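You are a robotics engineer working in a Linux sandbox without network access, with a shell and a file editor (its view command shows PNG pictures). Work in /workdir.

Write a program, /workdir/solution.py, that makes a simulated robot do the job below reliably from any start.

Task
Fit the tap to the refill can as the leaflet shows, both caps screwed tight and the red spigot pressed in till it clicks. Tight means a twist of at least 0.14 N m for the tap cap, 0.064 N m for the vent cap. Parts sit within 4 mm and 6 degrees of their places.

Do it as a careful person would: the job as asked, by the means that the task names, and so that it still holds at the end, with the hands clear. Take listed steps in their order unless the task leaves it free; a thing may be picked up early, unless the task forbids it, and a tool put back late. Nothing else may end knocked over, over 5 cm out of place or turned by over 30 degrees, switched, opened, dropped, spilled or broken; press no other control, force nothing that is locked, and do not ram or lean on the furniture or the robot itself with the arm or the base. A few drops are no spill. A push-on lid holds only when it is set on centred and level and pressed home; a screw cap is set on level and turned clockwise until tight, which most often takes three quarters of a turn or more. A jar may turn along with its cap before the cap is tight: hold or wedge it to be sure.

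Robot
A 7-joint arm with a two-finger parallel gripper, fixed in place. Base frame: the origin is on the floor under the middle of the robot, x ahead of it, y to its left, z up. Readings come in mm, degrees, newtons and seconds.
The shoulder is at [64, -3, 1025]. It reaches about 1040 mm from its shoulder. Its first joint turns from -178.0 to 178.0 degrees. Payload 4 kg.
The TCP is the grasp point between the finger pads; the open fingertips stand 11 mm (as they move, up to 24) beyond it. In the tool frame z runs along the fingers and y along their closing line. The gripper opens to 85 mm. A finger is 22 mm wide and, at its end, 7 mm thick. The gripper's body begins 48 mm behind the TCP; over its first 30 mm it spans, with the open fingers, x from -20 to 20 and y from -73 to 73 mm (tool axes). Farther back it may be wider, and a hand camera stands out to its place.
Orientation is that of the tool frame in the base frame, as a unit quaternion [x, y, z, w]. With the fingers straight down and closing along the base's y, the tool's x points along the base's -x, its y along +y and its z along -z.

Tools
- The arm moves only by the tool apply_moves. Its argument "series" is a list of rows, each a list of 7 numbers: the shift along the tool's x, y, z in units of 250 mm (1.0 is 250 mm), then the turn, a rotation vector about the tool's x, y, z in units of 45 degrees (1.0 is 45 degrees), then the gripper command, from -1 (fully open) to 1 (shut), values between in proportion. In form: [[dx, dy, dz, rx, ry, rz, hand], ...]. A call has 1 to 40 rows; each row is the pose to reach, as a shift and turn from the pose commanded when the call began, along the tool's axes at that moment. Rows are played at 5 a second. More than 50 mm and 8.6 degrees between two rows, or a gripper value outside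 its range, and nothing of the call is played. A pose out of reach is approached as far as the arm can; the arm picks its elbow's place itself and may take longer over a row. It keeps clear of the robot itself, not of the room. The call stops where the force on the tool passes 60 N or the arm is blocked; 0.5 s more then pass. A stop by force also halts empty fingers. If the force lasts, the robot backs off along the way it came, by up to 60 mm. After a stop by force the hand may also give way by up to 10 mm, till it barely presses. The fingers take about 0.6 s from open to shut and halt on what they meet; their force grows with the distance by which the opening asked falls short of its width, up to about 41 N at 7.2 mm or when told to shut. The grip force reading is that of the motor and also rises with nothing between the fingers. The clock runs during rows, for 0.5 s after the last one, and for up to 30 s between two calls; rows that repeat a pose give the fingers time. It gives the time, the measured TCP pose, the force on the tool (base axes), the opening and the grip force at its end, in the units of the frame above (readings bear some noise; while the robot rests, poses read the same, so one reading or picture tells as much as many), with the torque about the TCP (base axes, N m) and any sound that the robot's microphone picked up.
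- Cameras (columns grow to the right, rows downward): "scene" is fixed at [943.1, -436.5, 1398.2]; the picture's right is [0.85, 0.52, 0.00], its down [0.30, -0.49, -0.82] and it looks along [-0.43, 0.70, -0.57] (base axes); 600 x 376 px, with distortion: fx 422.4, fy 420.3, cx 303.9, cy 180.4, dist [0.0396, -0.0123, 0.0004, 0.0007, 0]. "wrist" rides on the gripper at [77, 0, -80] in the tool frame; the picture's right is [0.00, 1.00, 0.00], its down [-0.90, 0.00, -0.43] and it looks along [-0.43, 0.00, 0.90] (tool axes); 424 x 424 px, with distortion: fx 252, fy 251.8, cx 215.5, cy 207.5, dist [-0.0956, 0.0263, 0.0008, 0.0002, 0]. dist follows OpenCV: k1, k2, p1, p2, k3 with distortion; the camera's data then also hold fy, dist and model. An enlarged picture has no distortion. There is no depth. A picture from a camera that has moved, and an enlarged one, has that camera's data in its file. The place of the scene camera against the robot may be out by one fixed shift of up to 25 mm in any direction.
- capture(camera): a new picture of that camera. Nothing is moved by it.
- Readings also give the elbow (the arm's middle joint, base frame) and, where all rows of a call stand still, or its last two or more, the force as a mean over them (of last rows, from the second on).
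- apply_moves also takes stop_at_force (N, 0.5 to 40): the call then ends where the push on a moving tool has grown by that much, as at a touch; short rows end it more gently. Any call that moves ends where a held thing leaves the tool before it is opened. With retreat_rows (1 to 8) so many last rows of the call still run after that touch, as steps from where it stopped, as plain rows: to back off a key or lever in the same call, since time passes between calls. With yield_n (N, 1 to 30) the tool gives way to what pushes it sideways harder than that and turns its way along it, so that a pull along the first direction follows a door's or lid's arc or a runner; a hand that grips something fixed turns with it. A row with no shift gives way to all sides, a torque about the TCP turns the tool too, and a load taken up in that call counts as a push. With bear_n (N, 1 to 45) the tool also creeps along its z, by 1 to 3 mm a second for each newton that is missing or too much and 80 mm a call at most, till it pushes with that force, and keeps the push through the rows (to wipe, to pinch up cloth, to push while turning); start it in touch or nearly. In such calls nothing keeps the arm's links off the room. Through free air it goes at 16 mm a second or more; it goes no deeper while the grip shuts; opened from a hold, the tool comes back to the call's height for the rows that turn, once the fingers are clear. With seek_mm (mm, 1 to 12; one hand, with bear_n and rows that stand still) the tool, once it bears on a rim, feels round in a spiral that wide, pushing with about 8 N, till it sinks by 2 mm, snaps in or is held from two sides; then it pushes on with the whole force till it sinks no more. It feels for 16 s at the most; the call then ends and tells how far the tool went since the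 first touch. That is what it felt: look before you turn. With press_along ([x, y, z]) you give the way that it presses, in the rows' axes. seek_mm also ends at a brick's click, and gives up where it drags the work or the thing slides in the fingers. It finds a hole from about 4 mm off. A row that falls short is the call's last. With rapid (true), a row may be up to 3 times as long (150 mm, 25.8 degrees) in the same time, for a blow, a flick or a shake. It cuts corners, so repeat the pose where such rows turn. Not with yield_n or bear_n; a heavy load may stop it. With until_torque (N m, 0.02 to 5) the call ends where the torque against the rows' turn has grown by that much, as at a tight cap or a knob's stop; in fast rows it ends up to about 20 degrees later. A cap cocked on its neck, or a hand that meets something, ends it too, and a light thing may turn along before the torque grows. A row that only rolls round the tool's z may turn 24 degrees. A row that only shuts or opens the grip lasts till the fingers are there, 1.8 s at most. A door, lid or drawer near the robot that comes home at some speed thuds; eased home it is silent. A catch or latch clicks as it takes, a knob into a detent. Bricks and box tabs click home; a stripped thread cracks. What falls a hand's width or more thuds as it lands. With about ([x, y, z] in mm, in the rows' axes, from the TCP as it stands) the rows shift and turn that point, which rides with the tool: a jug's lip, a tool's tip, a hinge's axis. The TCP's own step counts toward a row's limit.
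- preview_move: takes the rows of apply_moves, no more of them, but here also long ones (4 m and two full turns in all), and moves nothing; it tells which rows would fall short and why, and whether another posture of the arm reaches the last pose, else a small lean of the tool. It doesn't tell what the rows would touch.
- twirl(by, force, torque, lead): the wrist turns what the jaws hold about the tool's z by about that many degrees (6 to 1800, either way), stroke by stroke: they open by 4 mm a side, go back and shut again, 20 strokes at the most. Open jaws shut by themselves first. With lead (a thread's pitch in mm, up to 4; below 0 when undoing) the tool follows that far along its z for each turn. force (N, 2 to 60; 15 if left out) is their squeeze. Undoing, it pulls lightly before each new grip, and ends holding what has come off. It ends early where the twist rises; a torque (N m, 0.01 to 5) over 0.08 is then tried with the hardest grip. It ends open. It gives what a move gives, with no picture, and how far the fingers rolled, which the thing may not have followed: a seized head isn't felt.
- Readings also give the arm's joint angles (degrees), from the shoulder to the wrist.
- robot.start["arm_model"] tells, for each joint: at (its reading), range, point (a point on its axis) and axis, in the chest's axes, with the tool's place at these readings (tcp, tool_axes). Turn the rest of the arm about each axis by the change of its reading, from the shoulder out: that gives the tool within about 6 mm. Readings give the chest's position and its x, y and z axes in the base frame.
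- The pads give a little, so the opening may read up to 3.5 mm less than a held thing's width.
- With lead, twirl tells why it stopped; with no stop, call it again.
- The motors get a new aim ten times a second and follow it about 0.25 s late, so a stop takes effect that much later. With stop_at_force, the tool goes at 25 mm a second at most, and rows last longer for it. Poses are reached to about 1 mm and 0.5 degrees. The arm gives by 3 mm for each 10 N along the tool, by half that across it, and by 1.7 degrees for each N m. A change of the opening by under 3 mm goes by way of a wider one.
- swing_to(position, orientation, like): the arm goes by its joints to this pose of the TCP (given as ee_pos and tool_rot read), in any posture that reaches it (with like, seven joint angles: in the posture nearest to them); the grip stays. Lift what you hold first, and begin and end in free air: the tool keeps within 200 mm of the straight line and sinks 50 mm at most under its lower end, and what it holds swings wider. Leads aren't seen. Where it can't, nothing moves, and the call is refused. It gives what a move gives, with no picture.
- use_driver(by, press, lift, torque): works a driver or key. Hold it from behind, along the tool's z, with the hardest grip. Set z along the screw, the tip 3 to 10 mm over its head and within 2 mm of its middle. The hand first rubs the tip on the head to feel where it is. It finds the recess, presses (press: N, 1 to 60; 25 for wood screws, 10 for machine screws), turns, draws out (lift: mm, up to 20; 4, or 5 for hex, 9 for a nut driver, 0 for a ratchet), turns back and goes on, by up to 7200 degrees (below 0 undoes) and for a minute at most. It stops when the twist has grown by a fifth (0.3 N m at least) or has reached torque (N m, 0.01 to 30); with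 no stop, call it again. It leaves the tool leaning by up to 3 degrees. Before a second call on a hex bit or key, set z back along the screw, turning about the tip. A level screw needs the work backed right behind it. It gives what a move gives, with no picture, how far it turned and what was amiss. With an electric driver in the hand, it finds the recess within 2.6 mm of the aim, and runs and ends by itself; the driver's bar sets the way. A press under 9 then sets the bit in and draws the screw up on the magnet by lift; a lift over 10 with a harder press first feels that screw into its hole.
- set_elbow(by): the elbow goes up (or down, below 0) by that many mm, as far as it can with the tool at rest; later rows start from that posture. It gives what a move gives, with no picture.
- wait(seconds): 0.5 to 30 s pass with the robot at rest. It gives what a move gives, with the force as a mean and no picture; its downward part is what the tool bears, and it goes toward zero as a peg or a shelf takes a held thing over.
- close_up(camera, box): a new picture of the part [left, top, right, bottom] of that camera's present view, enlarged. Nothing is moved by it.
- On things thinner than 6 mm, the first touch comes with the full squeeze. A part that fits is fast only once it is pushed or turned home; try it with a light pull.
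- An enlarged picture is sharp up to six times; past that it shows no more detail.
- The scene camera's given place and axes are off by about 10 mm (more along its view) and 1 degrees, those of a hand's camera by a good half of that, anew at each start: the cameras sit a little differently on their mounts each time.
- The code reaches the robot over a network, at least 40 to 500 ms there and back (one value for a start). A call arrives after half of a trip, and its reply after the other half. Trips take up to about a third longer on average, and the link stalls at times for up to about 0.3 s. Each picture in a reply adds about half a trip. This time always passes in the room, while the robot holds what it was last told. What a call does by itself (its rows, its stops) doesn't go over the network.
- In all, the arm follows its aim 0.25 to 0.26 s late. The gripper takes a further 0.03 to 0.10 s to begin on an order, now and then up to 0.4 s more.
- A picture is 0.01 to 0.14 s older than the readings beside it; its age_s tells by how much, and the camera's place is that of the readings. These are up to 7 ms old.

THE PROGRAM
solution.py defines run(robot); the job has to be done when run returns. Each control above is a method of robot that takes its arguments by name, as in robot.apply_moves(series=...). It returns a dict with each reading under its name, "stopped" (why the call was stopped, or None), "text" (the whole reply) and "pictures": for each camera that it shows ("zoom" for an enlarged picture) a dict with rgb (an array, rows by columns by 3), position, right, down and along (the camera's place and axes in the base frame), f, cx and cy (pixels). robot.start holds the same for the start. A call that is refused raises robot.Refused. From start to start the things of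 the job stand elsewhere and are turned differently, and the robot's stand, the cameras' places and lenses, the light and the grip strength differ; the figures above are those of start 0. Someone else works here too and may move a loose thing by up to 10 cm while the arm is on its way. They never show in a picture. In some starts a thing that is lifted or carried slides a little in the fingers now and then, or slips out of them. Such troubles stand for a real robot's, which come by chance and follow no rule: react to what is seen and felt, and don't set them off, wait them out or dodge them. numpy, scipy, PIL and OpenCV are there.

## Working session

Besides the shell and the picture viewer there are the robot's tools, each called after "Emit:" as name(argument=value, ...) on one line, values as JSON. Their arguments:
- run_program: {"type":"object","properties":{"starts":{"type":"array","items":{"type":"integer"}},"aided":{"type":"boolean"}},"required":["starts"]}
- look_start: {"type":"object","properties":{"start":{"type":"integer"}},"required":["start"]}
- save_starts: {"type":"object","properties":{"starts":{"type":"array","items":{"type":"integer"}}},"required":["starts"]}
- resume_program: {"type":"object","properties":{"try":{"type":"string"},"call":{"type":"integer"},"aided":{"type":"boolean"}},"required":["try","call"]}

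Start 0 reads:
time: 0.0
ee_pos: [459.5, -22.8, 1046.3]
tool_rot: [0.0, 1.0, 0.0, 0.001]
ft_force: [0.4, -0.2, -0.5]
ft_torque: [-0.04, 0.02, -0.03]
gripper_width: 85.1
gripper_force: 0.0
joint angles: [51.3, 35.4, 93.0, 93.1, -35.4, 89.1, -137.1]
elbow: [226.3, 185.5, 1363.7]
chest position: [-0.0, -0.1, 1024.8]
chest axes: [[1.0, 0.0, 0.0], [0.0, 1.0, 0.0], [0.0, 0.0, 1.0]]
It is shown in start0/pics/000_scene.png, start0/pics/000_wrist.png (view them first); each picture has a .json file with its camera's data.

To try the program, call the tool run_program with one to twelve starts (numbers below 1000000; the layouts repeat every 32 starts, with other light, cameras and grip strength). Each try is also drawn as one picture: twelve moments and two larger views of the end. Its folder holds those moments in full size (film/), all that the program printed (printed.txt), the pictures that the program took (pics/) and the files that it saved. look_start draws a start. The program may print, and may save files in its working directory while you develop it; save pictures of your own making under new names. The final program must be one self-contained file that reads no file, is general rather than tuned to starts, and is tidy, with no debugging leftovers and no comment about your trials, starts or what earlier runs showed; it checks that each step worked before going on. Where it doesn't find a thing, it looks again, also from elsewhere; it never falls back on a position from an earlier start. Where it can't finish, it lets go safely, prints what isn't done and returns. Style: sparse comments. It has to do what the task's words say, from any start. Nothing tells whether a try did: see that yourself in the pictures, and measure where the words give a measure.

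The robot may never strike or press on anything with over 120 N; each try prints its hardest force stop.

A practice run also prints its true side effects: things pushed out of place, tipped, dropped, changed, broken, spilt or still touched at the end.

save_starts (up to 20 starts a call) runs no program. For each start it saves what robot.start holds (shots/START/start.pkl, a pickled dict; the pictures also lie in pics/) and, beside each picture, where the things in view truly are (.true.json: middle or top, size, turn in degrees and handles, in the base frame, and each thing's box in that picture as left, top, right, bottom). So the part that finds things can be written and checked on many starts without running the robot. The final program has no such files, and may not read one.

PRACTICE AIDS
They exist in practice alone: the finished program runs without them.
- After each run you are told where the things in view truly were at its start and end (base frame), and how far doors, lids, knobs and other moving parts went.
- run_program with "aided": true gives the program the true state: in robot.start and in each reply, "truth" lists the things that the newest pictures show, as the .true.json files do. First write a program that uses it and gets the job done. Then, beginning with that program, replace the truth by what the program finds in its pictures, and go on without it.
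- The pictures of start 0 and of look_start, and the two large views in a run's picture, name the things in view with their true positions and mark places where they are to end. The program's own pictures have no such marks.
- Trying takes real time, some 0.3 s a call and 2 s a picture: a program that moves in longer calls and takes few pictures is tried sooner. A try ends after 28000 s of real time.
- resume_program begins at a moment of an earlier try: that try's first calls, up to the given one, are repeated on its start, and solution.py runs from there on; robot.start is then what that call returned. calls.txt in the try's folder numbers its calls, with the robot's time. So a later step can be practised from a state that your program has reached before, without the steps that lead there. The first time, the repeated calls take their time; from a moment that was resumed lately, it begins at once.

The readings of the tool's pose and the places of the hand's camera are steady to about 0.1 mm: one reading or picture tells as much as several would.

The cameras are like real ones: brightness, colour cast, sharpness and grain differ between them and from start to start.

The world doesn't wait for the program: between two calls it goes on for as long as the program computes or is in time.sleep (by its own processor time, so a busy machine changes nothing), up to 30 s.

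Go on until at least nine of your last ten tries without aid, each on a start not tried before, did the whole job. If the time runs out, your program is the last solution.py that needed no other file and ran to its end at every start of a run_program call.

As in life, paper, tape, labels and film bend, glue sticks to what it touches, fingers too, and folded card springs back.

```bash
cd /workdir; ls -laR . | head -50; cat start0/pics/*.json; nproc; free -g
```

```text
.:
total 16
drwxr-xr-x  4 agent agent 4096 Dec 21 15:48 .
drwxr-xr-x 22 root  root  4096 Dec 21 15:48 ..
drwxr-xr-x  2 agent agent 4096 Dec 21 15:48 pics
drwxr-xr-x  3 agent agent 4096 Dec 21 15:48 start0

./pics:
total 8
drwxr-xr-x 2 agent agent 4096 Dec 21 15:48 .
drwxr-xr-x 4 agent agent 4096 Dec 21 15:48 ..

./start0:
total 12
drwxr-xr-x 3 agent agent 4096 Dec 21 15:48 .
drwxr-xr-x 4 agent agent 4096 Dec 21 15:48 ..
drwxr-xr-x 2 agent agent 4096 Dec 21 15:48 pics

./start0/pics:
total 564
drwxr-xr-x 2 agent agent   4096 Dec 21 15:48 .
drwxr-xr-x 3 agent agent   4096 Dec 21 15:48 ..
-rw-r--r-- 1 agent agent    272 Jan  1  1970 000_scene.json
-rw-r--r-- 1 agent agent 303287 Jan  1  1970 000_scene.png
-rw-r--r-- 1 agent agent    273 Jan  1  1970 000_wrist.json
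-rw-r--r-- 1 agent agent 253723 Jan  1  1970 000_wrist.png
{"position": [943.1, -436.5, 1398.2], "right": [0.855, 0.5187, 0.0], "down": [0.2952, -0.4866, -0.8223], "along": [-0.4265, 0.703, -0.5691], "f": 422.4, "cx": 303.9, "cy": 180.4, "fy": 420.3, "dist": [0.0396, -0.0123, 0.0004, 0.0007, 0], "model": "radial", "age_s": 0.026}{"position": [383.3, -22.7, 1125.8], "right": [-0.0003, 1.0, -0.0006], "down": [0.9018, 0.0005, 0.4321], "along": [0.4321, -0.0005, -0.9018], "f": 252.0, "cx": 215.5, "cy": 207.5, "fy": 251.8, "dist": [-0.0956, 0.0263, 0.0008, 0.0002, 0], "model": "radial", "age_s": 0.034}2
               total        used        free      shared  buff/cache   available
Mem:               3           0           3           0           0           3
Swap:              0           0           0
```

View /workdir/start0/pics/000_scene.png

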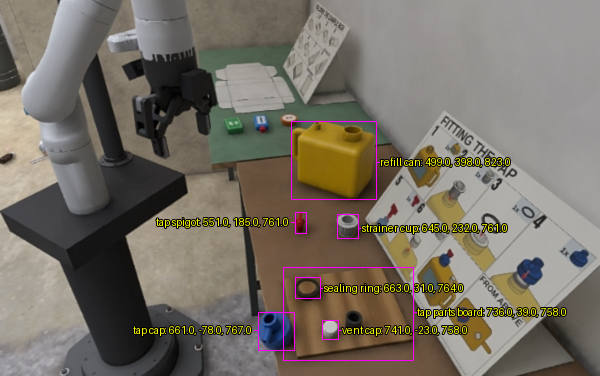

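View /workdir/start0/pics/000_wrist.png

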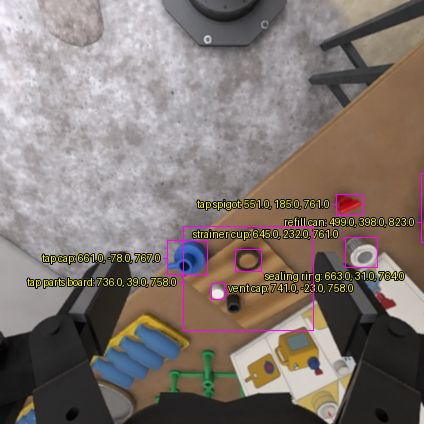

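Emit:
save_starts(starts=[0,1,2,3,4,5,6,7,8,9,10,11,12,13,14,15])

```text
shots/0: start.pkl, pics/000_scene.true.json, pics/000_wrist.true.json
shots/1: start.pkl, pics/000_scene.true.json, pics/000_wrist.true.json
shots/2: start.pkl, pics/000_scene.true.json, pics/000_wrist.true.json
shots/3: start.pkl, pics/000_scene.true.json, pics/000_wrist.true.json
shots/4: start.pkl, pics/000_scene.true.json, pics/000_wrist.true.json
shots/5: start.pkl, pics/000_scene.true.json, pics/000_wrist.true.json
shots/6: start.pkl, pics/000_scene.true.json, pics/000_wrist.true.json
shots/7: start.pkl, pics/000_scene.true.json, pics/000_wrist.true.json
shots/8: start.pkl, pics/000_scene.true.json, pics/000_wrist.true.json
shots/9: start.pkl, pics/000_scene.true.json, pics/000_wrist.true.json
shots/10: start.pkl, pics/000_scene.true.json, pics/000_wrist.true.json
shots/11: start.pkl, pics/000_scene.true.json, pics/000_wrist.true.json
shots/12: start.pkl, pics/000_scene.true.json, pics/000_wrist.true.json
shots/13: start.pkl, pics/000_scene.true.json, pics/000_wrist.true.json
shots/14: start.pkl, pics/000_scene.true.json, pics/000_wrist.true.json
shots/15: start.pkl, pics/000_scene.true.json, pics/000_wrist.true.json
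```

Emit:
look_start(start=1)

```text
time: 0.0
ee_pos: [422.7, 181.0, 1096.3]
tool_rot: [0.0, 1.0, 0.0, 0.0]
ft_force: [0.8, 0.9, 1.0]
ft_torque: [0.0, 0.01, 0.01]
gripper_width: 85.1
gripper_force: 0.0
joint angles: [-4.6, 17.1, -42.8, 81.6, 11.6, 85.7, 142.2]
elbow: [177.3, -16.2, 1430.0]
chest position: [-0.0, 0.1, 1024.7]
chest axes: [[1.0, 0.0, 0.0], [0.0, 1.0, 0.0], [0.0, 0.0, 1.0]]
pictures: runs/002_start1/pics/000_scene.png, runs/002_start1/pics/000_wrist.png
```

```bash
cd /workdir; cat shots/0/pics/000_scene.true.json; echo; cat shots/0/pics/000_wrist.true.json; echo; python3 -c "
import pickle
d=pickle.load(open('shots/0/start.pkl','rb'))
for k,v in d.items():
    if k!='pictures': print(k,v)
print({k:{a:(b if a!='rgb' else b.shape) for a,b in v.items()} for k,v in d['pictures'].items()})
"; python3 -V; pip list 2>/dev/null; ls shots/0/pics
```

```text
{"time_s": 0.0, "things": [{"name": "refill can", "centre": [499.0, 398.0, 823.0], "size": [216.0, 112.0, 167.0], "yaw": -178.0, "tilt": 0, "foot_top_z": [740.0, 907.0], "box": [291, 121, 376, 199]}, {"name": "strainer cup", "centre": [645.0, 232.0, 761.0], "size": [47.0, 44.0, 41.0], "yaw": 80.0, "tilt": 0, "foot_top_z": [740.0, 781.0], "box": [337, 214, 358, 238]}, {"name": "sealing ring", "centre": [663.0, 31.0, 764.0], "size": [47.0, 47.0, 4.0], "yaw": -49.0, "tilt": 0, "foot_top_z": [762.0, 766.0], "box": [295, 277, 320, 298]}, {"name": "tap cap", "centre": [661.0, -78.0, 767.0], "size": [57.0, 62.0, 50.0], "yaw": 17.0, "tilt": 16, "foot_top_z": [732.0, 801.0], "box": [258, 312, 294, 350]}, {"name": "tap spigot", "centre": [551.0, 185.0, 761.0], "size": [36.0, 25.0, 42.0], "yaw": -62.0, "tilt": 0, "foot_top_z": [740.0, 782.0], "box": [295, 212, 306, 233]}, {"name": "vent cap", "centre": [741.0, -23.0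, 758.0], "size": [25.0, 25.0, 17.0], "yaw": -158.0, "tilt": 0, "foot_top_z": [750.0, 767.0], "box": [322, 320, 338, 339]}, {"name": "tap parts board", "centre": [736.0, 39.0, 758.0], "size": [170.0, 200.0, 36.0], "yaw": -49.0, "tilt": 0, "foot_top_z": [740.0, 776.0], "box": [283, 267, 413, 360]}]}
{"time_s": 0.0, "things": [{"name": "refill can", "centre": [499.0, 398.0, 823.0], "size": [216.0, 112.0, 167.0], "yaw": -178.0, "tilt": 0, "foot_top_z": [740.0, 907.0], "box": [421, 173, 439, 242]}, {"name": "strainer cup", "centre": [645.0, 232.0, 761.0], "size": [47.0, 44.0, 41.0], "yaw": 80.0, "tilt": 0, "foot_top_z": [740.0, 781.0], "box": [345, 237, 377, 267]}, {"name": "sealing ring", "centre": [663.0, 31.0, 764.0], "size": [47.0, 47.0, 4.0], "yaw": -49.0, "tilt": 0, "foot_top_z": [762.0, 766.0], "box": [235, 249, 261, 271]}, {"name": "tap cap", "centre": [661.0, -78.0, 767.0], "size": [57.0, 62.0, 50.0], "yaw": 17.0, "tilt": 16, "foot_top_z": [732.0, 801.0], "box": [167, 240, 207, 274]}, {"name": "tap spigot", "centre": [551.0, 185.0, 761.0], "size": [36.0, 25.0, 42.0], "yaw": -62.0, "tilt": 0, "foot_top_z": [740.0, 782.0], "box": [336, 194, 362, 215]}, {"name": "vent cap", "centre": [741.0, -23.0, 758.0], "size": [25.0, 25.0, 17.0], "yaw": -158.0, "tilt": 0, "foot_top_z": [750.0, 767.0], "box": [211, 283, 224, 299]}, {"name": "tap parts board", "centre": [736.0, 39.0, 758.0], "size": [170.0, 200.0, 36.0], "yaw": -49.0, "tilt": 0, "foot_top_z": [740.0, 776.0], "box": [183, 226, 313, 330]}]}
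stopped None
text time: 0.0
ee_pos: [459.5, -22.8, 1046.3]
tool_rot: [0.0, 1.0, 0.0, 0.001]
ft_force: [0.4, -0.2, -0.5]
ft_torque: [-0.04, 0.02, -0.03]
gripper_width: 85.1
gripper_force: 0.0
joint angles: [51.3, 35.4, 93.0, 93.1, -35.4, 89.1, -137.1]
elbow: [226.3, 185.5, 1363.7]
chest position: [-0.0, -0.1, 1024.8]
chest axes: [[1.0, 0.0, 0.0], [0.0, 1.0, 0.0], [0.0, 0.0, 1.0]]
time 0.0
ee_pos [459.5, -22.8, 1046.3]
tool_rot [0.0, 1.0, 0.0, 0.001]
ft_force [0.4, -0.2, -0.5]
ft_torque [-0.04, 0.02, -0.03]
gripper_width 85.1
gripper_force 0.0
joint angles [51.3, 35.4, 93.0, 93.1, -35.4, 89.1, -137.1]
elbow [226.3, 185.5, 1363.7]
chest position [-0.0, -0.1, 1024.8]
chest axes [[1.0, 0.0, 0.0], [0.0, 1.0, 0.0], [0.0, 0.0, 1.0]]
arm_model {'at': [51.33, 35.44, 92.98, 93.11, -35.41, 89.13, -137.05], 'range': [[-175.0, 175.0], [-126.0, 126.0], [-175.0, 175.0], [2.0, 145.0], [-175.0, 175.0], [-117.0, 117.0], [-175.0, 175.0]], 'point': [[60.0, 0.0, -128.4], [64.2, -3.4, 0.0], [145.4, 87.9, 171.4], [225.1, 187.0, 339.1], [381.3, 48.9, 332.5], [459.0, -23.1, 331.0], [459.3, -23.0, 163.5]], 'axis': [[0.0, 0.0, 1.0], [-0.7807, 0.6249, 0.0], [-0.3623, -0.4526, -0.8148], [0.549, 0.6027, -0.579], [-0.7324, 0.6807, 0.0142], [0.6808, 0.7325, 0.0005], [-0.0011, 0.0003, 1.0]], 'slides': [False, False, False, False, False, False, False], 'tcp': [459.4, -23.0, 21.5], 'tool_axes': [[-1.0, -0.0007, -0.0011], [-0.0007, 1.0, -0.0003], [0.0011, -0.0003, -1.0]]}
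{'scene': {'position': array([ 943.1, -436.5, 1398.2]), 'right': array([0.855 , 0.5187, 0.    ]), 'down': array([ 0.2952, -0.4866, -0.8223]), 'along': array([-0.4265,  0.703 , -0.5691]), 'f': 422.4, 'cx': 303.9, 'cy': 180.4, 'fy': 420.3, 'dist': array([ 0.0396, -0.0123,  0.0004,  0.0007,  0.    ]), 'model': 'radial', 'age_s': 0.026, 'rgb': (376, 600, 3)}, 'wrist': {'position': array([ 383.3,  -22.7, 1125.8]), 'right': array([-3.e-04,  1.e+00, -6.e-04]), 'down': array([9.018e-01, 5.000e-04, 4.321e-01]), 'along': array([ 4.321e-01, -5.000e-04, -9.018e-01]), 'f': 252.0, 'cx': 215.5, 'cy': 207.5, 'fy': 251.8, 'dist': array([-0.0956,  0.0263,  0.0008,  0.0002,  0.    ]), 'model': 'radial', 'age_s': 0.034, 'rgb': (424, 424, 3)}}
Python 3.13.15
000_scene.json
000_scene.png
000_scene.true.json
000_wrist.json
000_wrist.png
000_wrist.true.json
```

```bash
cd /workdir; mkdir -p v; python3 -c "
from PIL import Image
for cam,W,H,nc in (('scene',600,376,3),('wrist',424,424,4)):
  for b in (0,1):
    idx=list(range(b*8,b*8+8))
    nr=(8+nc-1)//nc
    M=Image.new('RGB',(W*nc,H*nr))
    for j,i in enumerate(idx):
        M.paste(Image.open(f'shots/{i}/pics/000_{cam}.png'),((j%nc)*W,(j//nc)*H))
    M.save(f'v/{cam}{b}.png')
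"
```

```text
(no output)
```

View /workdir/v/scene0.png

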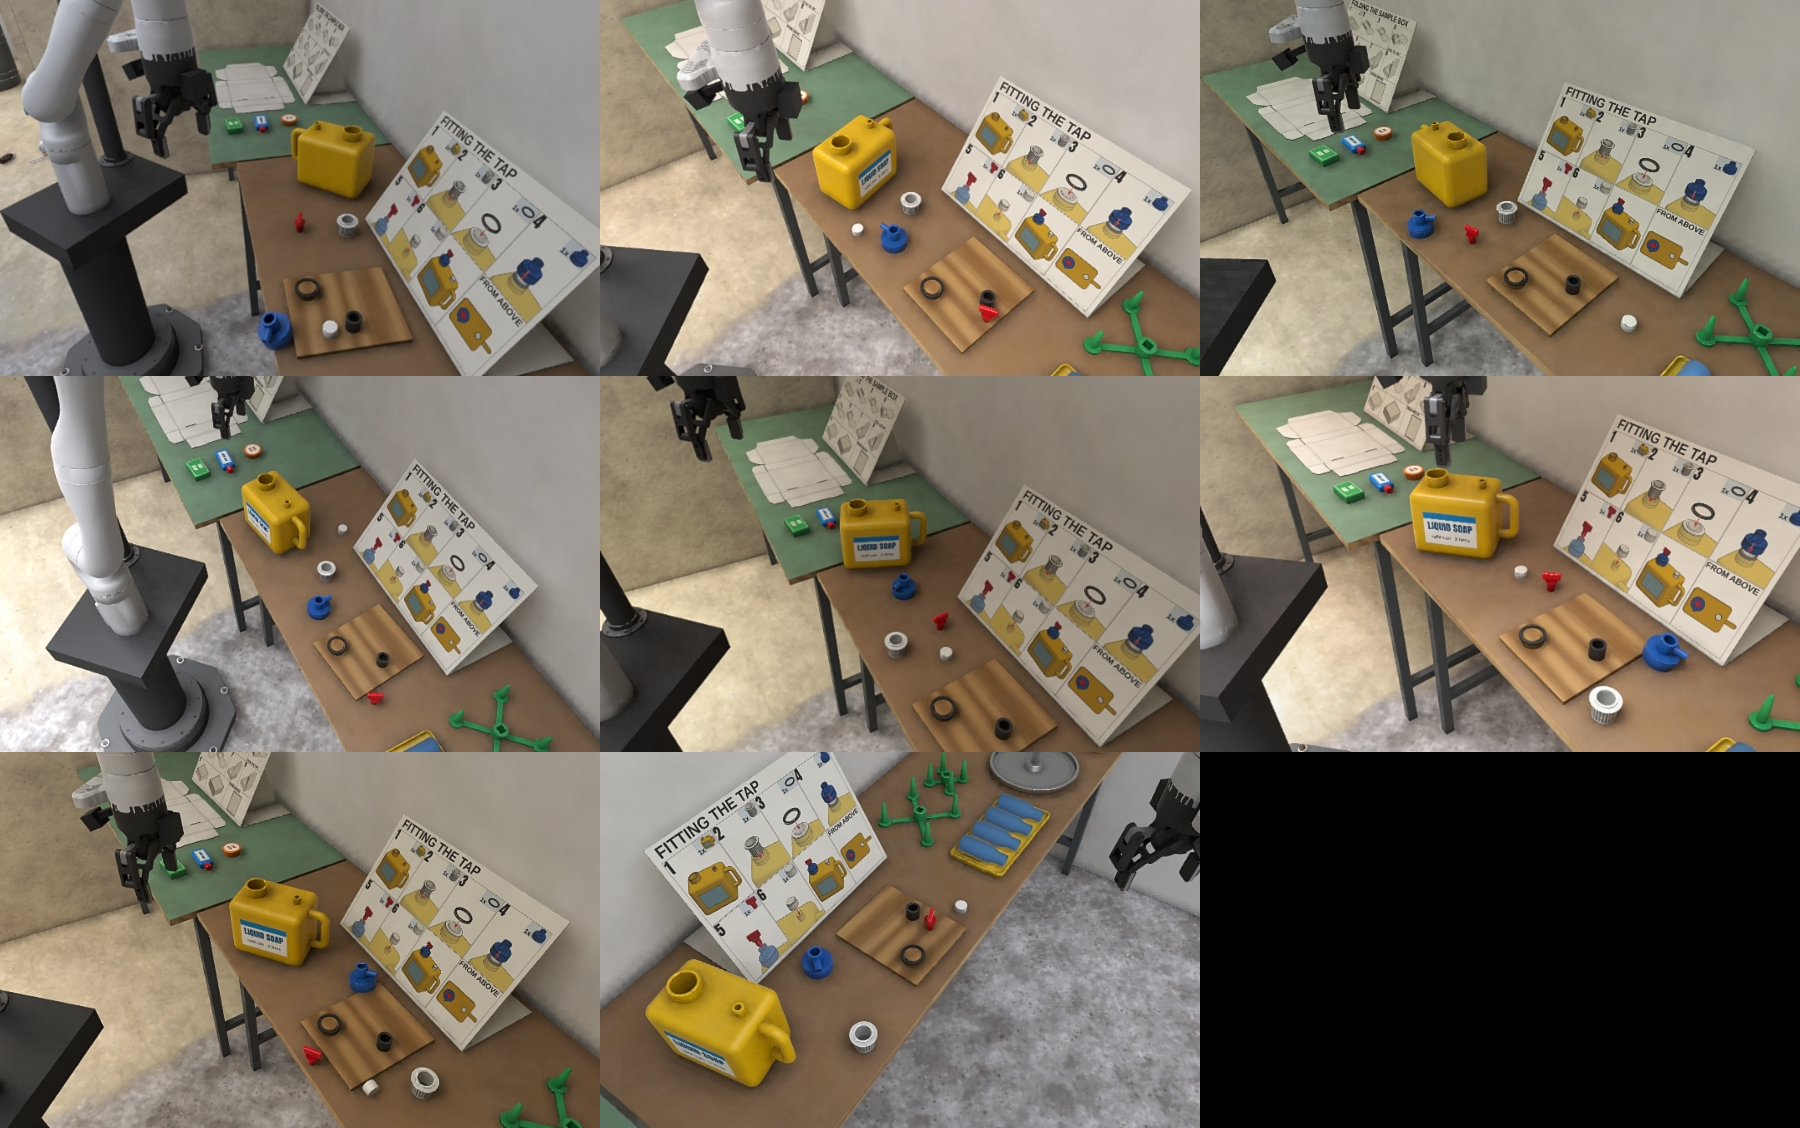

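View /workdir/v/wrist0.png

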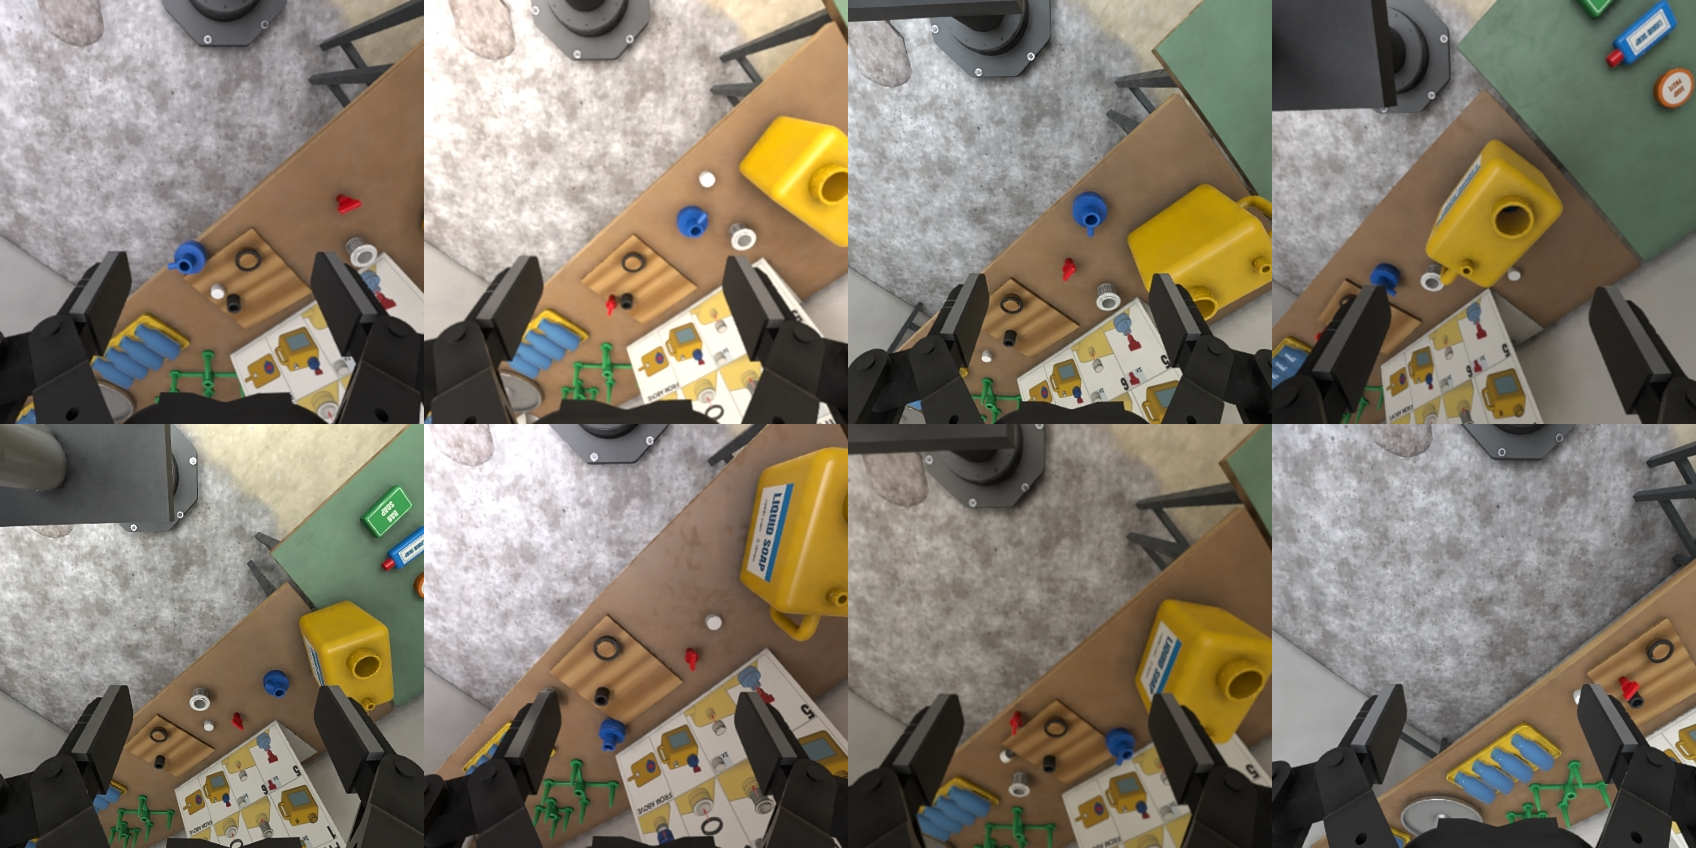

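```bash
cd /workdir; cat > solution.py <<'E'
from PIL import Image
def run(robot):
    def z(name,box,cam='scene'):
        r=robot.close_up(camera=cam,box=box)
        p=r['pictures']['zoom']
        print(name,r['text'],{k:(v if k!='rgb' else v.shape) for k,v in p.items()})
        Image.fromarray(p['rgb']).save(name+'.png')
    z('leaf',[345,35,600,310])
    z('l1',[370,50,480,160])
    z('l2',[450,80,560,190])
    z('l3',[345,130,455,240])
    z('l4',[430,160,540,270])
    z('l5',[490,110,600,220])
    z('can',[200,80,330,190])
    z('parts',[300,180,480,376])
E
python3 - <<'E'
import json
for i in range(16):
    d={}
    for c in ('scene','wrist'):
        for t in json.load(open(f'/workdir/shots/{i}/pics/000_{c}.true.json'))['things']: d[t['name']]=t
    print(i)
    for k,t in d.items(): print('   ',k,t['centre'],t['size'],t['yaw'],t['tilt'],t['foot_top_z'],{a:b for a,b in t.items() if a not in('name','centre','size','yaw','tilt','foot_top_z','box')})
E
```

```text
0
    refill can [499.0, 398.0, 823.0] [216.0, 112.0, 167.0] -178.0 0 [740.0, 907.0] {}
    strainer cup [645.0, 232.0, 761.0] [47.0, 44.0, 41.0] 80.0 0 [740.0, 781.0] {}
    sealing ring [663.0, 31.0, 764.0] [47.0, 47.0, 4.0] -49.0 0 [762.0, 766.0] {}
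    tap cap [661.0, -78.0, 767.0] [57.0, 62.0, 50.0] 17.0 16 [732.0, 801.0] {}
    tap spigot [551.0, 185.0, 761.0] [36.0, 25.0, 42.0] -62.0 0 [740.0, 782.0] {}
    vent cap [741.0, -23.0, 758.0] [25.0, 25.0, 17.0] -158.0 0 [750.0, 767.0] {}
    tap parts board [736.0, 39.0, 758.0] [170.0, 200.0, 36.0] -49.0 0 [740.0, 776.0] {}
1
    refill can [482.0, 478.0, 823.0] [216.0, 112.0, 167.0] 58.0 0 [740.0, 907.0] {}
    strainer cup [604.0, 383.0, 761.0] [47.0, 44.0, 41.0] 1.0 0 [740.0, 781.0] {}
    sealing ring [667.0, 171.0, 764.0] [47.0, 47.0, 4.0] -45.0 0 [762.0, 766.0] {}
    tap cap [574.0, 287.0, 765.0] [57.0, 62.0, 50.0] -122.0 0 [740.0, 790.0] {}
    tap spigot [774.0, 122.0, 771.0] [36.0, 25.0, 42.0] -16.0 0 [750.0, 792.0] {}
    vent cap [493.0, 306.0, 748.0] [25.0, 25.0, 17.0] 108.0 0 [740.0, 757.0] {}
2
    refill can [489.0, 504.0, 823.0] [216.0, 112.0, 167.0] 131.0 0 [740.0, 907.0] {}
    strainer cup [649.0, 363.0, 761.0] [47.0, 44.0, 41.0] -36.0 0 [740.0, 781.0] {}
    sealing ring [674.0, 168.0, 764.0] [47.0, 47.0, 4.0] -45.0 0 [762.0, 766.0] {}
    tap cap [464.0, 320.0, 765.0] [57.0, 62.0, 50.0] 92.0 0 [740.0, 790.0] {}
    tap spigot [577.0, 286.0, 761.0] [36.0, 25.0, 42.0] 148.0 0 [740.0, 782.0] {}
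    vent cap [874.0, 81.0, 748.0] [25.0, 25.0, 17.0] -12.0 0 [740.0, 757.0] {}
3
    refill can [328.0, 371.0, 823.0] [216.0, 112.0, 167.0] -36.0 0 [740.0, 907.0] {}
    strainer cup [483.0, 273.0, 761.0] [47.0, 44.0, 41.0] 74.0 0 [740.0, 781.0] {}
    sealing ring [568.0, 75.0, 764.0] [47.0, 47.0, 4.0] -39.0 0 [762.0, 766.0] {}
    tap cap [498.0, 169.0, 765.0] [57.0, 62.0, 50.0] 138.0 0 [740.0, 790.0] {}
    tap spigot [681.0, -23.0, 761.0] [36.0, 25.0, 42.0] -165.0 0 [740.0, 782.0] {}
    vent cap [483.0, 437.0, 748.0] [25.0, 25.0, 17.0] -51.0 0 [740.0, 757.0] {}
    soap bar [-4.0, 534.0, 751.0] [78.0, 50.0, 22.0] -41.0 0 [740.0, 762.0] {}
    sample flask [63.0, 594.0, 750.0] [100.0, 42.0, 21.0] -48.0 0 [740.0, 761.0] {}
4
    refill can [424.0, 563.0, 823.0] [216.0, 112.0, 167.0] 22.0 0 [740.0, 907.0] {}
    strainer cup [548.0, 264.0, 761.0] [47.0, 44.0, 41.0] -89.0 0 [740.0, 781.0] {}
    sealing ring [674.0, 153.0, 764.0] [47.0, 47.0, 4.0] -41.0 0 [762.0, 766.0] {}
    tap cap [508.0, 439.0, 765.0] [57.0, 62.0, 50.0] -24.0 0 [740.0, 790.0] {}
    tap spigot [620.0, 356.0, 761.0] [36.0, 25.0, 42.0] -133.0 0 [740.0, 782.0] {}
    vent cap [650.0, 284.0, 748.0] [25.0, 25.0, 17.0] -95.0 0 [740.0, 757.0] {}
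5
    refill can [455.0, 333.0, 823.0] [216.0, 112.0, 167.0] -3.0 0 [740.0, 907.0] {}
    strainer cup [743.0, -71.0, 761.0] [47.0, 44.0, 41.0] -134.0 0 [740.0, 781.0] {}
    sealing ring [623.0, 55.0, 764.0] [47.0, 47.0, 4.0] -45.0 0 [762.0, 766.0] {}
    tap cap [839.0, 50.0, 769.0] [57.0, 62.0, 50.0] 62.0 11 [738.0, 801.0] {}
    tap spigot [641.0, 206.0, 761.0] [36.0, 25.0, 42.0] -179.0 0 [740.0, 782.0] {}
    vent cap [578.0, 241.0, 748.0] [25.0, 25.0, 17.0] -1.0 0 [740.0, 757.0] {}
    tap parts board [695.0, 67.0, 758.0] [170.0, 200.0, 36.0] -45.0 0 [740.0, 776.0] {}
6
    refill can [494.0, 482.0, 823.0] [216.0, 112.0, 167.0] -9.0 0 [740.0, 907.0] {}
    strainer cup [820.0, 188.0, 761.0] [47.0, 44.0, 41.0] -69.0 0 [740.0, 781.0] {}
    sealing ring [639.0, 274.0, 764.0] [47.0, 47.0, 4.0] -45.0 0 [762.0, 766.0] {}
    tap cap [687.0, 407.0, 772.0] [57.0, 62.0, 50.0] 71.0 13 [738.0, 805.0] {}
    tap spigot [622.0, 197.0, 761.0] [36.0, 25.0, 42.0] -11.0 0 [740.0, 782.0] {}
    vent cap [733.0, 165.0, 752.0] [25.0, 25.0, 17.0] -135.0 89 [735.0, 770.0] {}
7
    refill can [513.0, 503.0, 823.0] [216.0, 112.0, 167.0] -124.0 0 [740.0, 907.0] {}
    strainer cup [485.0, 306.0, 761.0] [47.0, 44.0, 41.0] 148.0 0 [740.0, 781.0] {}
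    sealing ring [638.0, 192.0, 764.0] [47.0, 47.0, 4.0] -48.0 0 [762.0, 766.0] {}
    tap cap [656.0, 371.0, 765.0] [57.0, 62.0, 50.0] -85.0 0 [740.0, 790.0] {}
    tap spigot [707.0, 144.0, 771.0] [36.0, 25.0, 42.0] -23.0 0 [750.0, 792.0] {}
    vent cap [750.0, 70.0, 748.0] [25.0, 25.0, 17.0] -54.0 0 [740.0, 757.0] {}
8
    refill can [474.0, 531.0, 823.0] [216.0, 112.0, 167.0] -88.0 0 [740.0, 907.0] {}
    strainer cup [545.0, 330.0, 761.0] [47.0, 44.0, 41.0] 31.0 0 [740.0, 781.0] {}
    sealing ring [627.0, 207.0, 764.0] [47.0, 47.0, 4.0] -52.0 0 [762.0, 766.0] {}
    tap cap [633.0, 397.0, 765.0] [57.0, 62.0, 50.0] 138.0 0 [740.0, 790.0] {}
    tap spigot [725.0, 137.0, 771.0] [36.0, 25.0, 42.0] -48.0 0 [750.0, 792.0] {}
    vent cap [773.0, 59.0, 748.0] [25.0, 25.0, 17.0] -171.0 0 [740.0, 757.0] {}
9
    refill can [392.0, 498.0, 823.0] [216.0, 112.0, 167.0] -32.0 0 [740.0, 907.0] {}
    strainer cup [712.0, 146.0, 761.0] [47.0, 44.0, 41.0] 73.0 0 [740.0, 781.0] {}
    sealing ring [532.0, 238.0, 764.0] [47.0, 47.0, 4.0] -45.0 0 [762.0, 766.0] {}
    tap cap [529.0, 389.0, 765.0] [57.0, 62.0, 50.0] -64.0 0 [740.0, 790.0] {}
    tap spigot [636.0, 334.0, 771.0] [36.0, 25.0, 42.0] 4.0 0 [750.0, 792.0] {}
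    vent cap [493.0, 186.0, 748.0] [25.0, 25.0, 17.0] -129.0 0 [740.0, 757.0] {}
10
    refill can [396.0, 355.0, 823.0] [216.0, 112.0, 167.0] 145.0 0 [740.0, 907.0] {}
    strainer cup [514.0, 227.0, 761.0] [47.0, 44.0, 41.0] 145.0 0 [740.0, 781.0] {}
    sealing ring [589.0, 114.0, 764.0] [47.0, 47.0, 4.0] -52.0 0 [762.0, 766.0] {}
    tap cap [507.0, 475.0, 765.0] [57.0, 62.0, 50.0] 26.0 0 [740.0, 790.0] {}
    tap spigot [481.0, 171.0, 761.0] [36.0, 25.0, 42.0] 28.0 0 [740.0, 782.0] {}
    vent cap [609.0, 285.0, 748.0] [25.0, 25.0, 17.0] 35.0 0 [740.0, 757.0] {}
11
    refill can [409.0, 548.0, 823.0] [216.0, 112.0, 167.0] 31.0 0 [740.0, 907.0] {}
    strainer cup [559.0, 404.0, 761.0] [47.0, 44.0, 41.0] -31.0 0 [740.0, 781.0] {}
    sealing ring [603.0, 238.0, 764.0] [47.0, 47.0, 4.0] -45.0 0 [762.0, 766.0] {}
    tap cap [830.0, 201.0, 765.0] [57.0, 62.0, 50.0] 132.0 0 [740.0, 790.0] {}
    tap spigot [710.0, 99.0, 761.0] [36.0, 25.0, 42.0] 68.0 0 [740.0, 782.0] {}
    vent cap [778.0, 316.0, 752.0] [25.0, 25.0, 17.0] -42.0 89 [739.0, 766.0] {}
12
    refill can [322.0, 441.0, 823.0] [216.0, 112.0, 167.0] 165.0 0 [740.0, 907.0] {}
    strainer cup [413.0, 265.0, 761.0] [47.0, 44.0, 41.0] 89.0 0 [740.0, 781.0] {}
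    sealing ring [550.0, 137.0, 764.0] [47.0, 47.0, 4.0] -40.0 0 [762.0, 766.0] {}
    tap cap [512.0, 319.0, 765.0] [57.0, 62.0, 50.0] 66.0 0 [740.0, 790.0] {}
    tap spigot [482.0, 113.0, 761.0] [36.0, 25.0, 42.0] -70.0 0 [740.0, 782.0] {}
    vent cap [638.0, 288.0, 753.0] [25.0, 25.0, 17.0] 100.0 30 [737.0, 770.0] {}
    tap parts board [621.0, 157.0, 758.0] [170.0, 200.0, 36.0] -40.0 0 [740.0, 776.0] {}
13
    refill can [361.0, 342.0, 823.0] [216.0, 112.0, 167.0] 17.0 0 [740.0, 907.0] {}
    strainer cup [418.0, 190.0, 761.0] [47.0, 44.0, 41.0] -153.0 0 [740.0, 781.0] {}
    sealing ring [518.0, 114.0, 764.0] [47.0, 47.0, 4.0] -53.0 0 [762.0, 766.0] {}
    tap cap [649.0, 186.0, 775.0] [57.0, 62.0, 50.0] -147.0 0 [750.0, 800.0] {}
    tap spigot [633.0, 22.0, 761.0] [36.0, 25.0, 42.0] 30.0 0 [740.0, 782.0] {}
    vent cap [472.0, 242.0, 748.0] [25.0, 25.0, 17.0] 25.0 0 [740.0, 757.0] {}
    tap leaflet [708.0, 340.0, 873.0] [420.0, 193.0, 265.0] -45.0 0 [740.0, 1005.0] {}
14
    refill can [389.0, 461.0, 823.0] [216.0, 112.0, 167.0] 2.0 0 [740.0, 907.0] {}
    strainer cup [458.0, 297.0, 761.0] [47.0, 44.0, 41.0] -145.0 0 [740.0, 781.0] {}
    sealing ring [578.0, 182.0, 764.0] [47.0, 47.0, 4.0] -45.0 0 [762.0, 766.0] {}
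    tap cap [746.0, 213.0, 775.0] [57.0, 62.0, 50.0] 166.0 0 [750.0, 800.0] {}
    tap spigot [605.0, 383.0, 761.0] [36.0, 25.0, 42.0] -69.0 0 [740.0, 782.0] {}
    vent cap [533.0, 315.0, 748.0] [25.0, 25.0, 17.0] 58.0 0 [740.0, 757.0] {}
    soap bar [32.0, 640.0, 751.0] [78.0, 50.0, 22.0] -41.0 0 [740.0, 762.0] {}
    sample flask [98.0, 700.0, 750.0] [100.0, 42.0, 21.0] -48.0 0 [740.0, 761.0] {}
15
    refill can [625.0, 244.0, 823.0] [216.0, 112.0, 167.0] -136.0 0 [740.0, 907.0] {}
    strainer cup [801.0, 55.0, 771.0] [47.0, 44.0, 41.0] -24.0 0 [750.0, 791.0] {}
    sealing ring [687.0, 105.0, 764.0] [47.0, 47.0, 4.0] -43.0 0 [762.0, 766.0] {}
    tap cap [730.0, 171.0, 775.0] [57.0, 62.0, 50.0] -45.0 0 [750.0, 800.0] {}
    tap spigot [777.0, -40.0, 761.0] [36.0, 25.0, 42.0] 51.0 0 [740.0, 782.0] {}
    vent cap [668.0, 28.0, 748.0] [25.0, 25.0, 17.0] 158.0 0 [740.0, 757.0] {}
    tap parts board [759.0, 120.0, 758.0] [170.0, 200.0, 36.0] -43.0 0 [740.0, 776.0] {}
    tap leaflet [865.0, 317.0, 873.0] [420.0, 193.0, 265.0] -45.0 0 [740.0, 1005.0] {}
```

Emit:
run_program(starts=[5])

```text
start 5: the program ran to its end; ended at 4 s after 8 calls; force stops 0; side effects: none; picture: runs/003_start5/film.png
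truly, at the start (base frame, mm): refill can middle [455.0, 333.0, 823.0], turned -3.0 degrees; strainer cup middle [743.0, -71.0, 761.0], turned -134.0 degrees; sealing ring middle [623.0, 55.0, 764.0], turned -45.0 degrees; tap cap middle [839.0, 50.0, 769.0], turned 62.0 degrees; tap spigot middle [641.0, 206.0, 761.0], turned -179.0 degrees; vent cap middle [578.0, 241.0, 748.0], turned -1.0 degrees; tap parts board middle [695.0, 67.0, 758.0], turned -45.0 degrees
truly, at the end (base frame, mm): refill can middle [455.0, 333.0, 823.0], turned -3.0 degrees; strainer cup middle [743.0, -71.0, 761.0], turned -134.0 degrees; sealing ring middle [623.0, 55.0, 764.0], turned -45.0 degrees; tap cap middle [839.0, 50.0, 769.0], turned 62.0 degrees; tap spigot middle [641.0, 206.0, 761.0], turned -179.0 degrees; vent cap middle [578.0, 241.0, 748.0], turned -1.0 degrees; tap parts board middle [695.0, 67.0, 758.0], turned -45.0 degrees
leaf 1.37 times; it has an f, cx and cy of its own {'position': array([ 690.5, -556. , 1376.7]), 'right': array([0.987 , 0.1607, 0.    ]), 'down': array([ 0.095 , -0.5835, -0.8065]), 'along': array([-0.1296,  0.796 , -0.5912]), 'f': 694.9, 'cx': 172.5, 'cy': 199.0, 'age_s': 0.082, 'rgb': (377, 600, 3)}
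l1 3.42 times; it has an f, cx and cy of its own {'position': array([ 690.5, -556. , 1376.7]), 'right': array([0.987 , 0.1607, 0.    ]), 'down': array([ 0.095 , -0.5835, -0.8065]), 'along': array([-0.1296,  0.796 , -0.5912]), 'f': 1737.6, 'cx': -112.1, 'cy': 446.4, 'age_s': 0.086, 'rgb': (377, 600, 3)}
l2 3.42 times; it has an f, cx and cy of its own {'position': array([ 690.5, -556. , 1376.7]), 'right': array([0.987 , 0.1607, 0.    ]), 'down': array([ 0.095 , -0.5835, -0.8065]), 'along': array([-0.1296,  0.796 , -0.5912]), 'f': 1740.2, 'cx': -382.8, 'cy': 343.8, 'age_s': 0.1, 'rgb': (377, 600, 3)}
l3 3.41 times; it has an f, cx and cy of its own {'position': array([ 690.5, -556. , 1376.7]), 'right': array([0.987 , 0.1607, 0.    ]), 'down': array([ 0.095 , -0.5835, -0.8065]), 'along': array([-0.1296,  0.796 , -0.5912]), 'f': 1732.3, 'cx': -26.5, 'cy': 172.5, 'age_s': 0.078, 'rgb': (377, 600, 3)}
l4 3.42 times; it has an f, cx and cy of its own {'position': array([ 690.5, -556. , 1376.7]), 'right': array([0.987 , 0.1607, 0.    ]), 'down': array([ 0.095 , -0.5835, -0.8065]), 'along': array([-0.1296,  0.796 , -0.5912]), 'f': 1738.9, 'cx': -315.2, 'cy': 69.9, 'age_s': 0.065, 'rgb': (377, 600, 3)}
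l5 3.43 times; it has an f, cx and cy of its own {'position': array([ 690.5, -556. , 1376.7]), 'right': array([0.987 , 0.1607, 0.    ]), 'down': array([ 0.095 , -0.5835, -0.8065]), 'along': array([-0.1296,  0.796 , -0.5912]), 'f': 1742.9, 'cx': -472.0, 'cy': 241.1, 'age_s': 0.052, 'rgb': (377, 600, 3)}
can 3.41 times; it has an f, cx and cy of its own {'position': array([ 690.5, -556. , 1376.7]), 'right': array([0.987 , 0.1607, 0.    ]), 'down': array([ 0.095 , -0.5835, -0.8065]), 'along': array([-0.1296,  0.796 , -0.5912]), 'f': 1733.6, 'cx': 432.3, 'cy': 343.6, 'age_s': 0.06, 'rgb': (377, 600, 3)}
parts 1.92 times; it has an f, cx and cy of its own {'position': array([ 690.5, -556. , 1376.7]), 'right': array([0.987 , 0.1607, 0.    ]), 'down': array([ 0.095 , -0.5835, -0.8065]), 'along': array([-0.1296,  0.796 , -0.5912]), 'f': 977.6, 'cx': 135.2, 'cy': 0.7, 'age_s': 0.094, 'rgb': (377, 600, 3)}
```

```bash
cd /workdir; ls runs/003_start5 runs/003_start5/*; cat > mont.py <<'E'
import sys
from PIL import Image
out=sys.argv[1]; nc=int(sys.argv[2]); fs=sys.argv[3:]
ims=[Image.open(f).convert('RGB') for f in fs]
W=max(i.width for i in ims);H=max(i.height for i in ims)
nr=(len(ims)+nc-1)//nc
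M=Image.new('RGB',(W*nc,H*nr))
for j,i in enumerate(ims): M.paste(i,((j%nc)*W,(j//nc)*H))
M.save(out)
E
cd runs/003_start5; python3 ../../mont.py ../../v/m.png 3 leaf.png l1.png l2.png l3.png l4.png l5.png can.png parts.png
```

```text
runs/003_start5/calls.txt
runs/003_start5/can.png
runs/003_start5/film.png
runs/003_start5/l1.png
runs/003_start5/l2.png
runs/003_start5/l3.png
runs/003_start5/l4.png
runs/003_start5/l5.png
runs/003_start5/leaf.png
runs/003_start5/parts.png
runs/003_start5/printed.txt
runs/003_start5/solution.py

runs/003_start5:
calls.txt
can.png
film
film.png
l1.png
l2.png
l3.png
l4.png
l5.png
leaf.png
parts.png
pics
printed.txt
solution.py

runs/003_start5/film:
00_0s.png
01_0s.png
02_0s.png
03_0s.png
04_0s.png
05_0s.png
06_4s.png
07_4s.png
08_4s.png
09_4s.png
10_4s.png
11_4s.png

runs/003_start5/pics:
000_scene.json
000_scene.png
000_wrist.json
000_wrist.png
001_zoom.json
001_zoom.png
002_zoom.json
002_zoom.png
003_zoom.json
003_zoom.png
004_zoom.json
004_zoom.png
005_zoom.json
005_zoom.png
006_zoom.json
006_zoom.png
007_zoom.json
007_zoom.png
008_zoom.json
008_zoom.png
```

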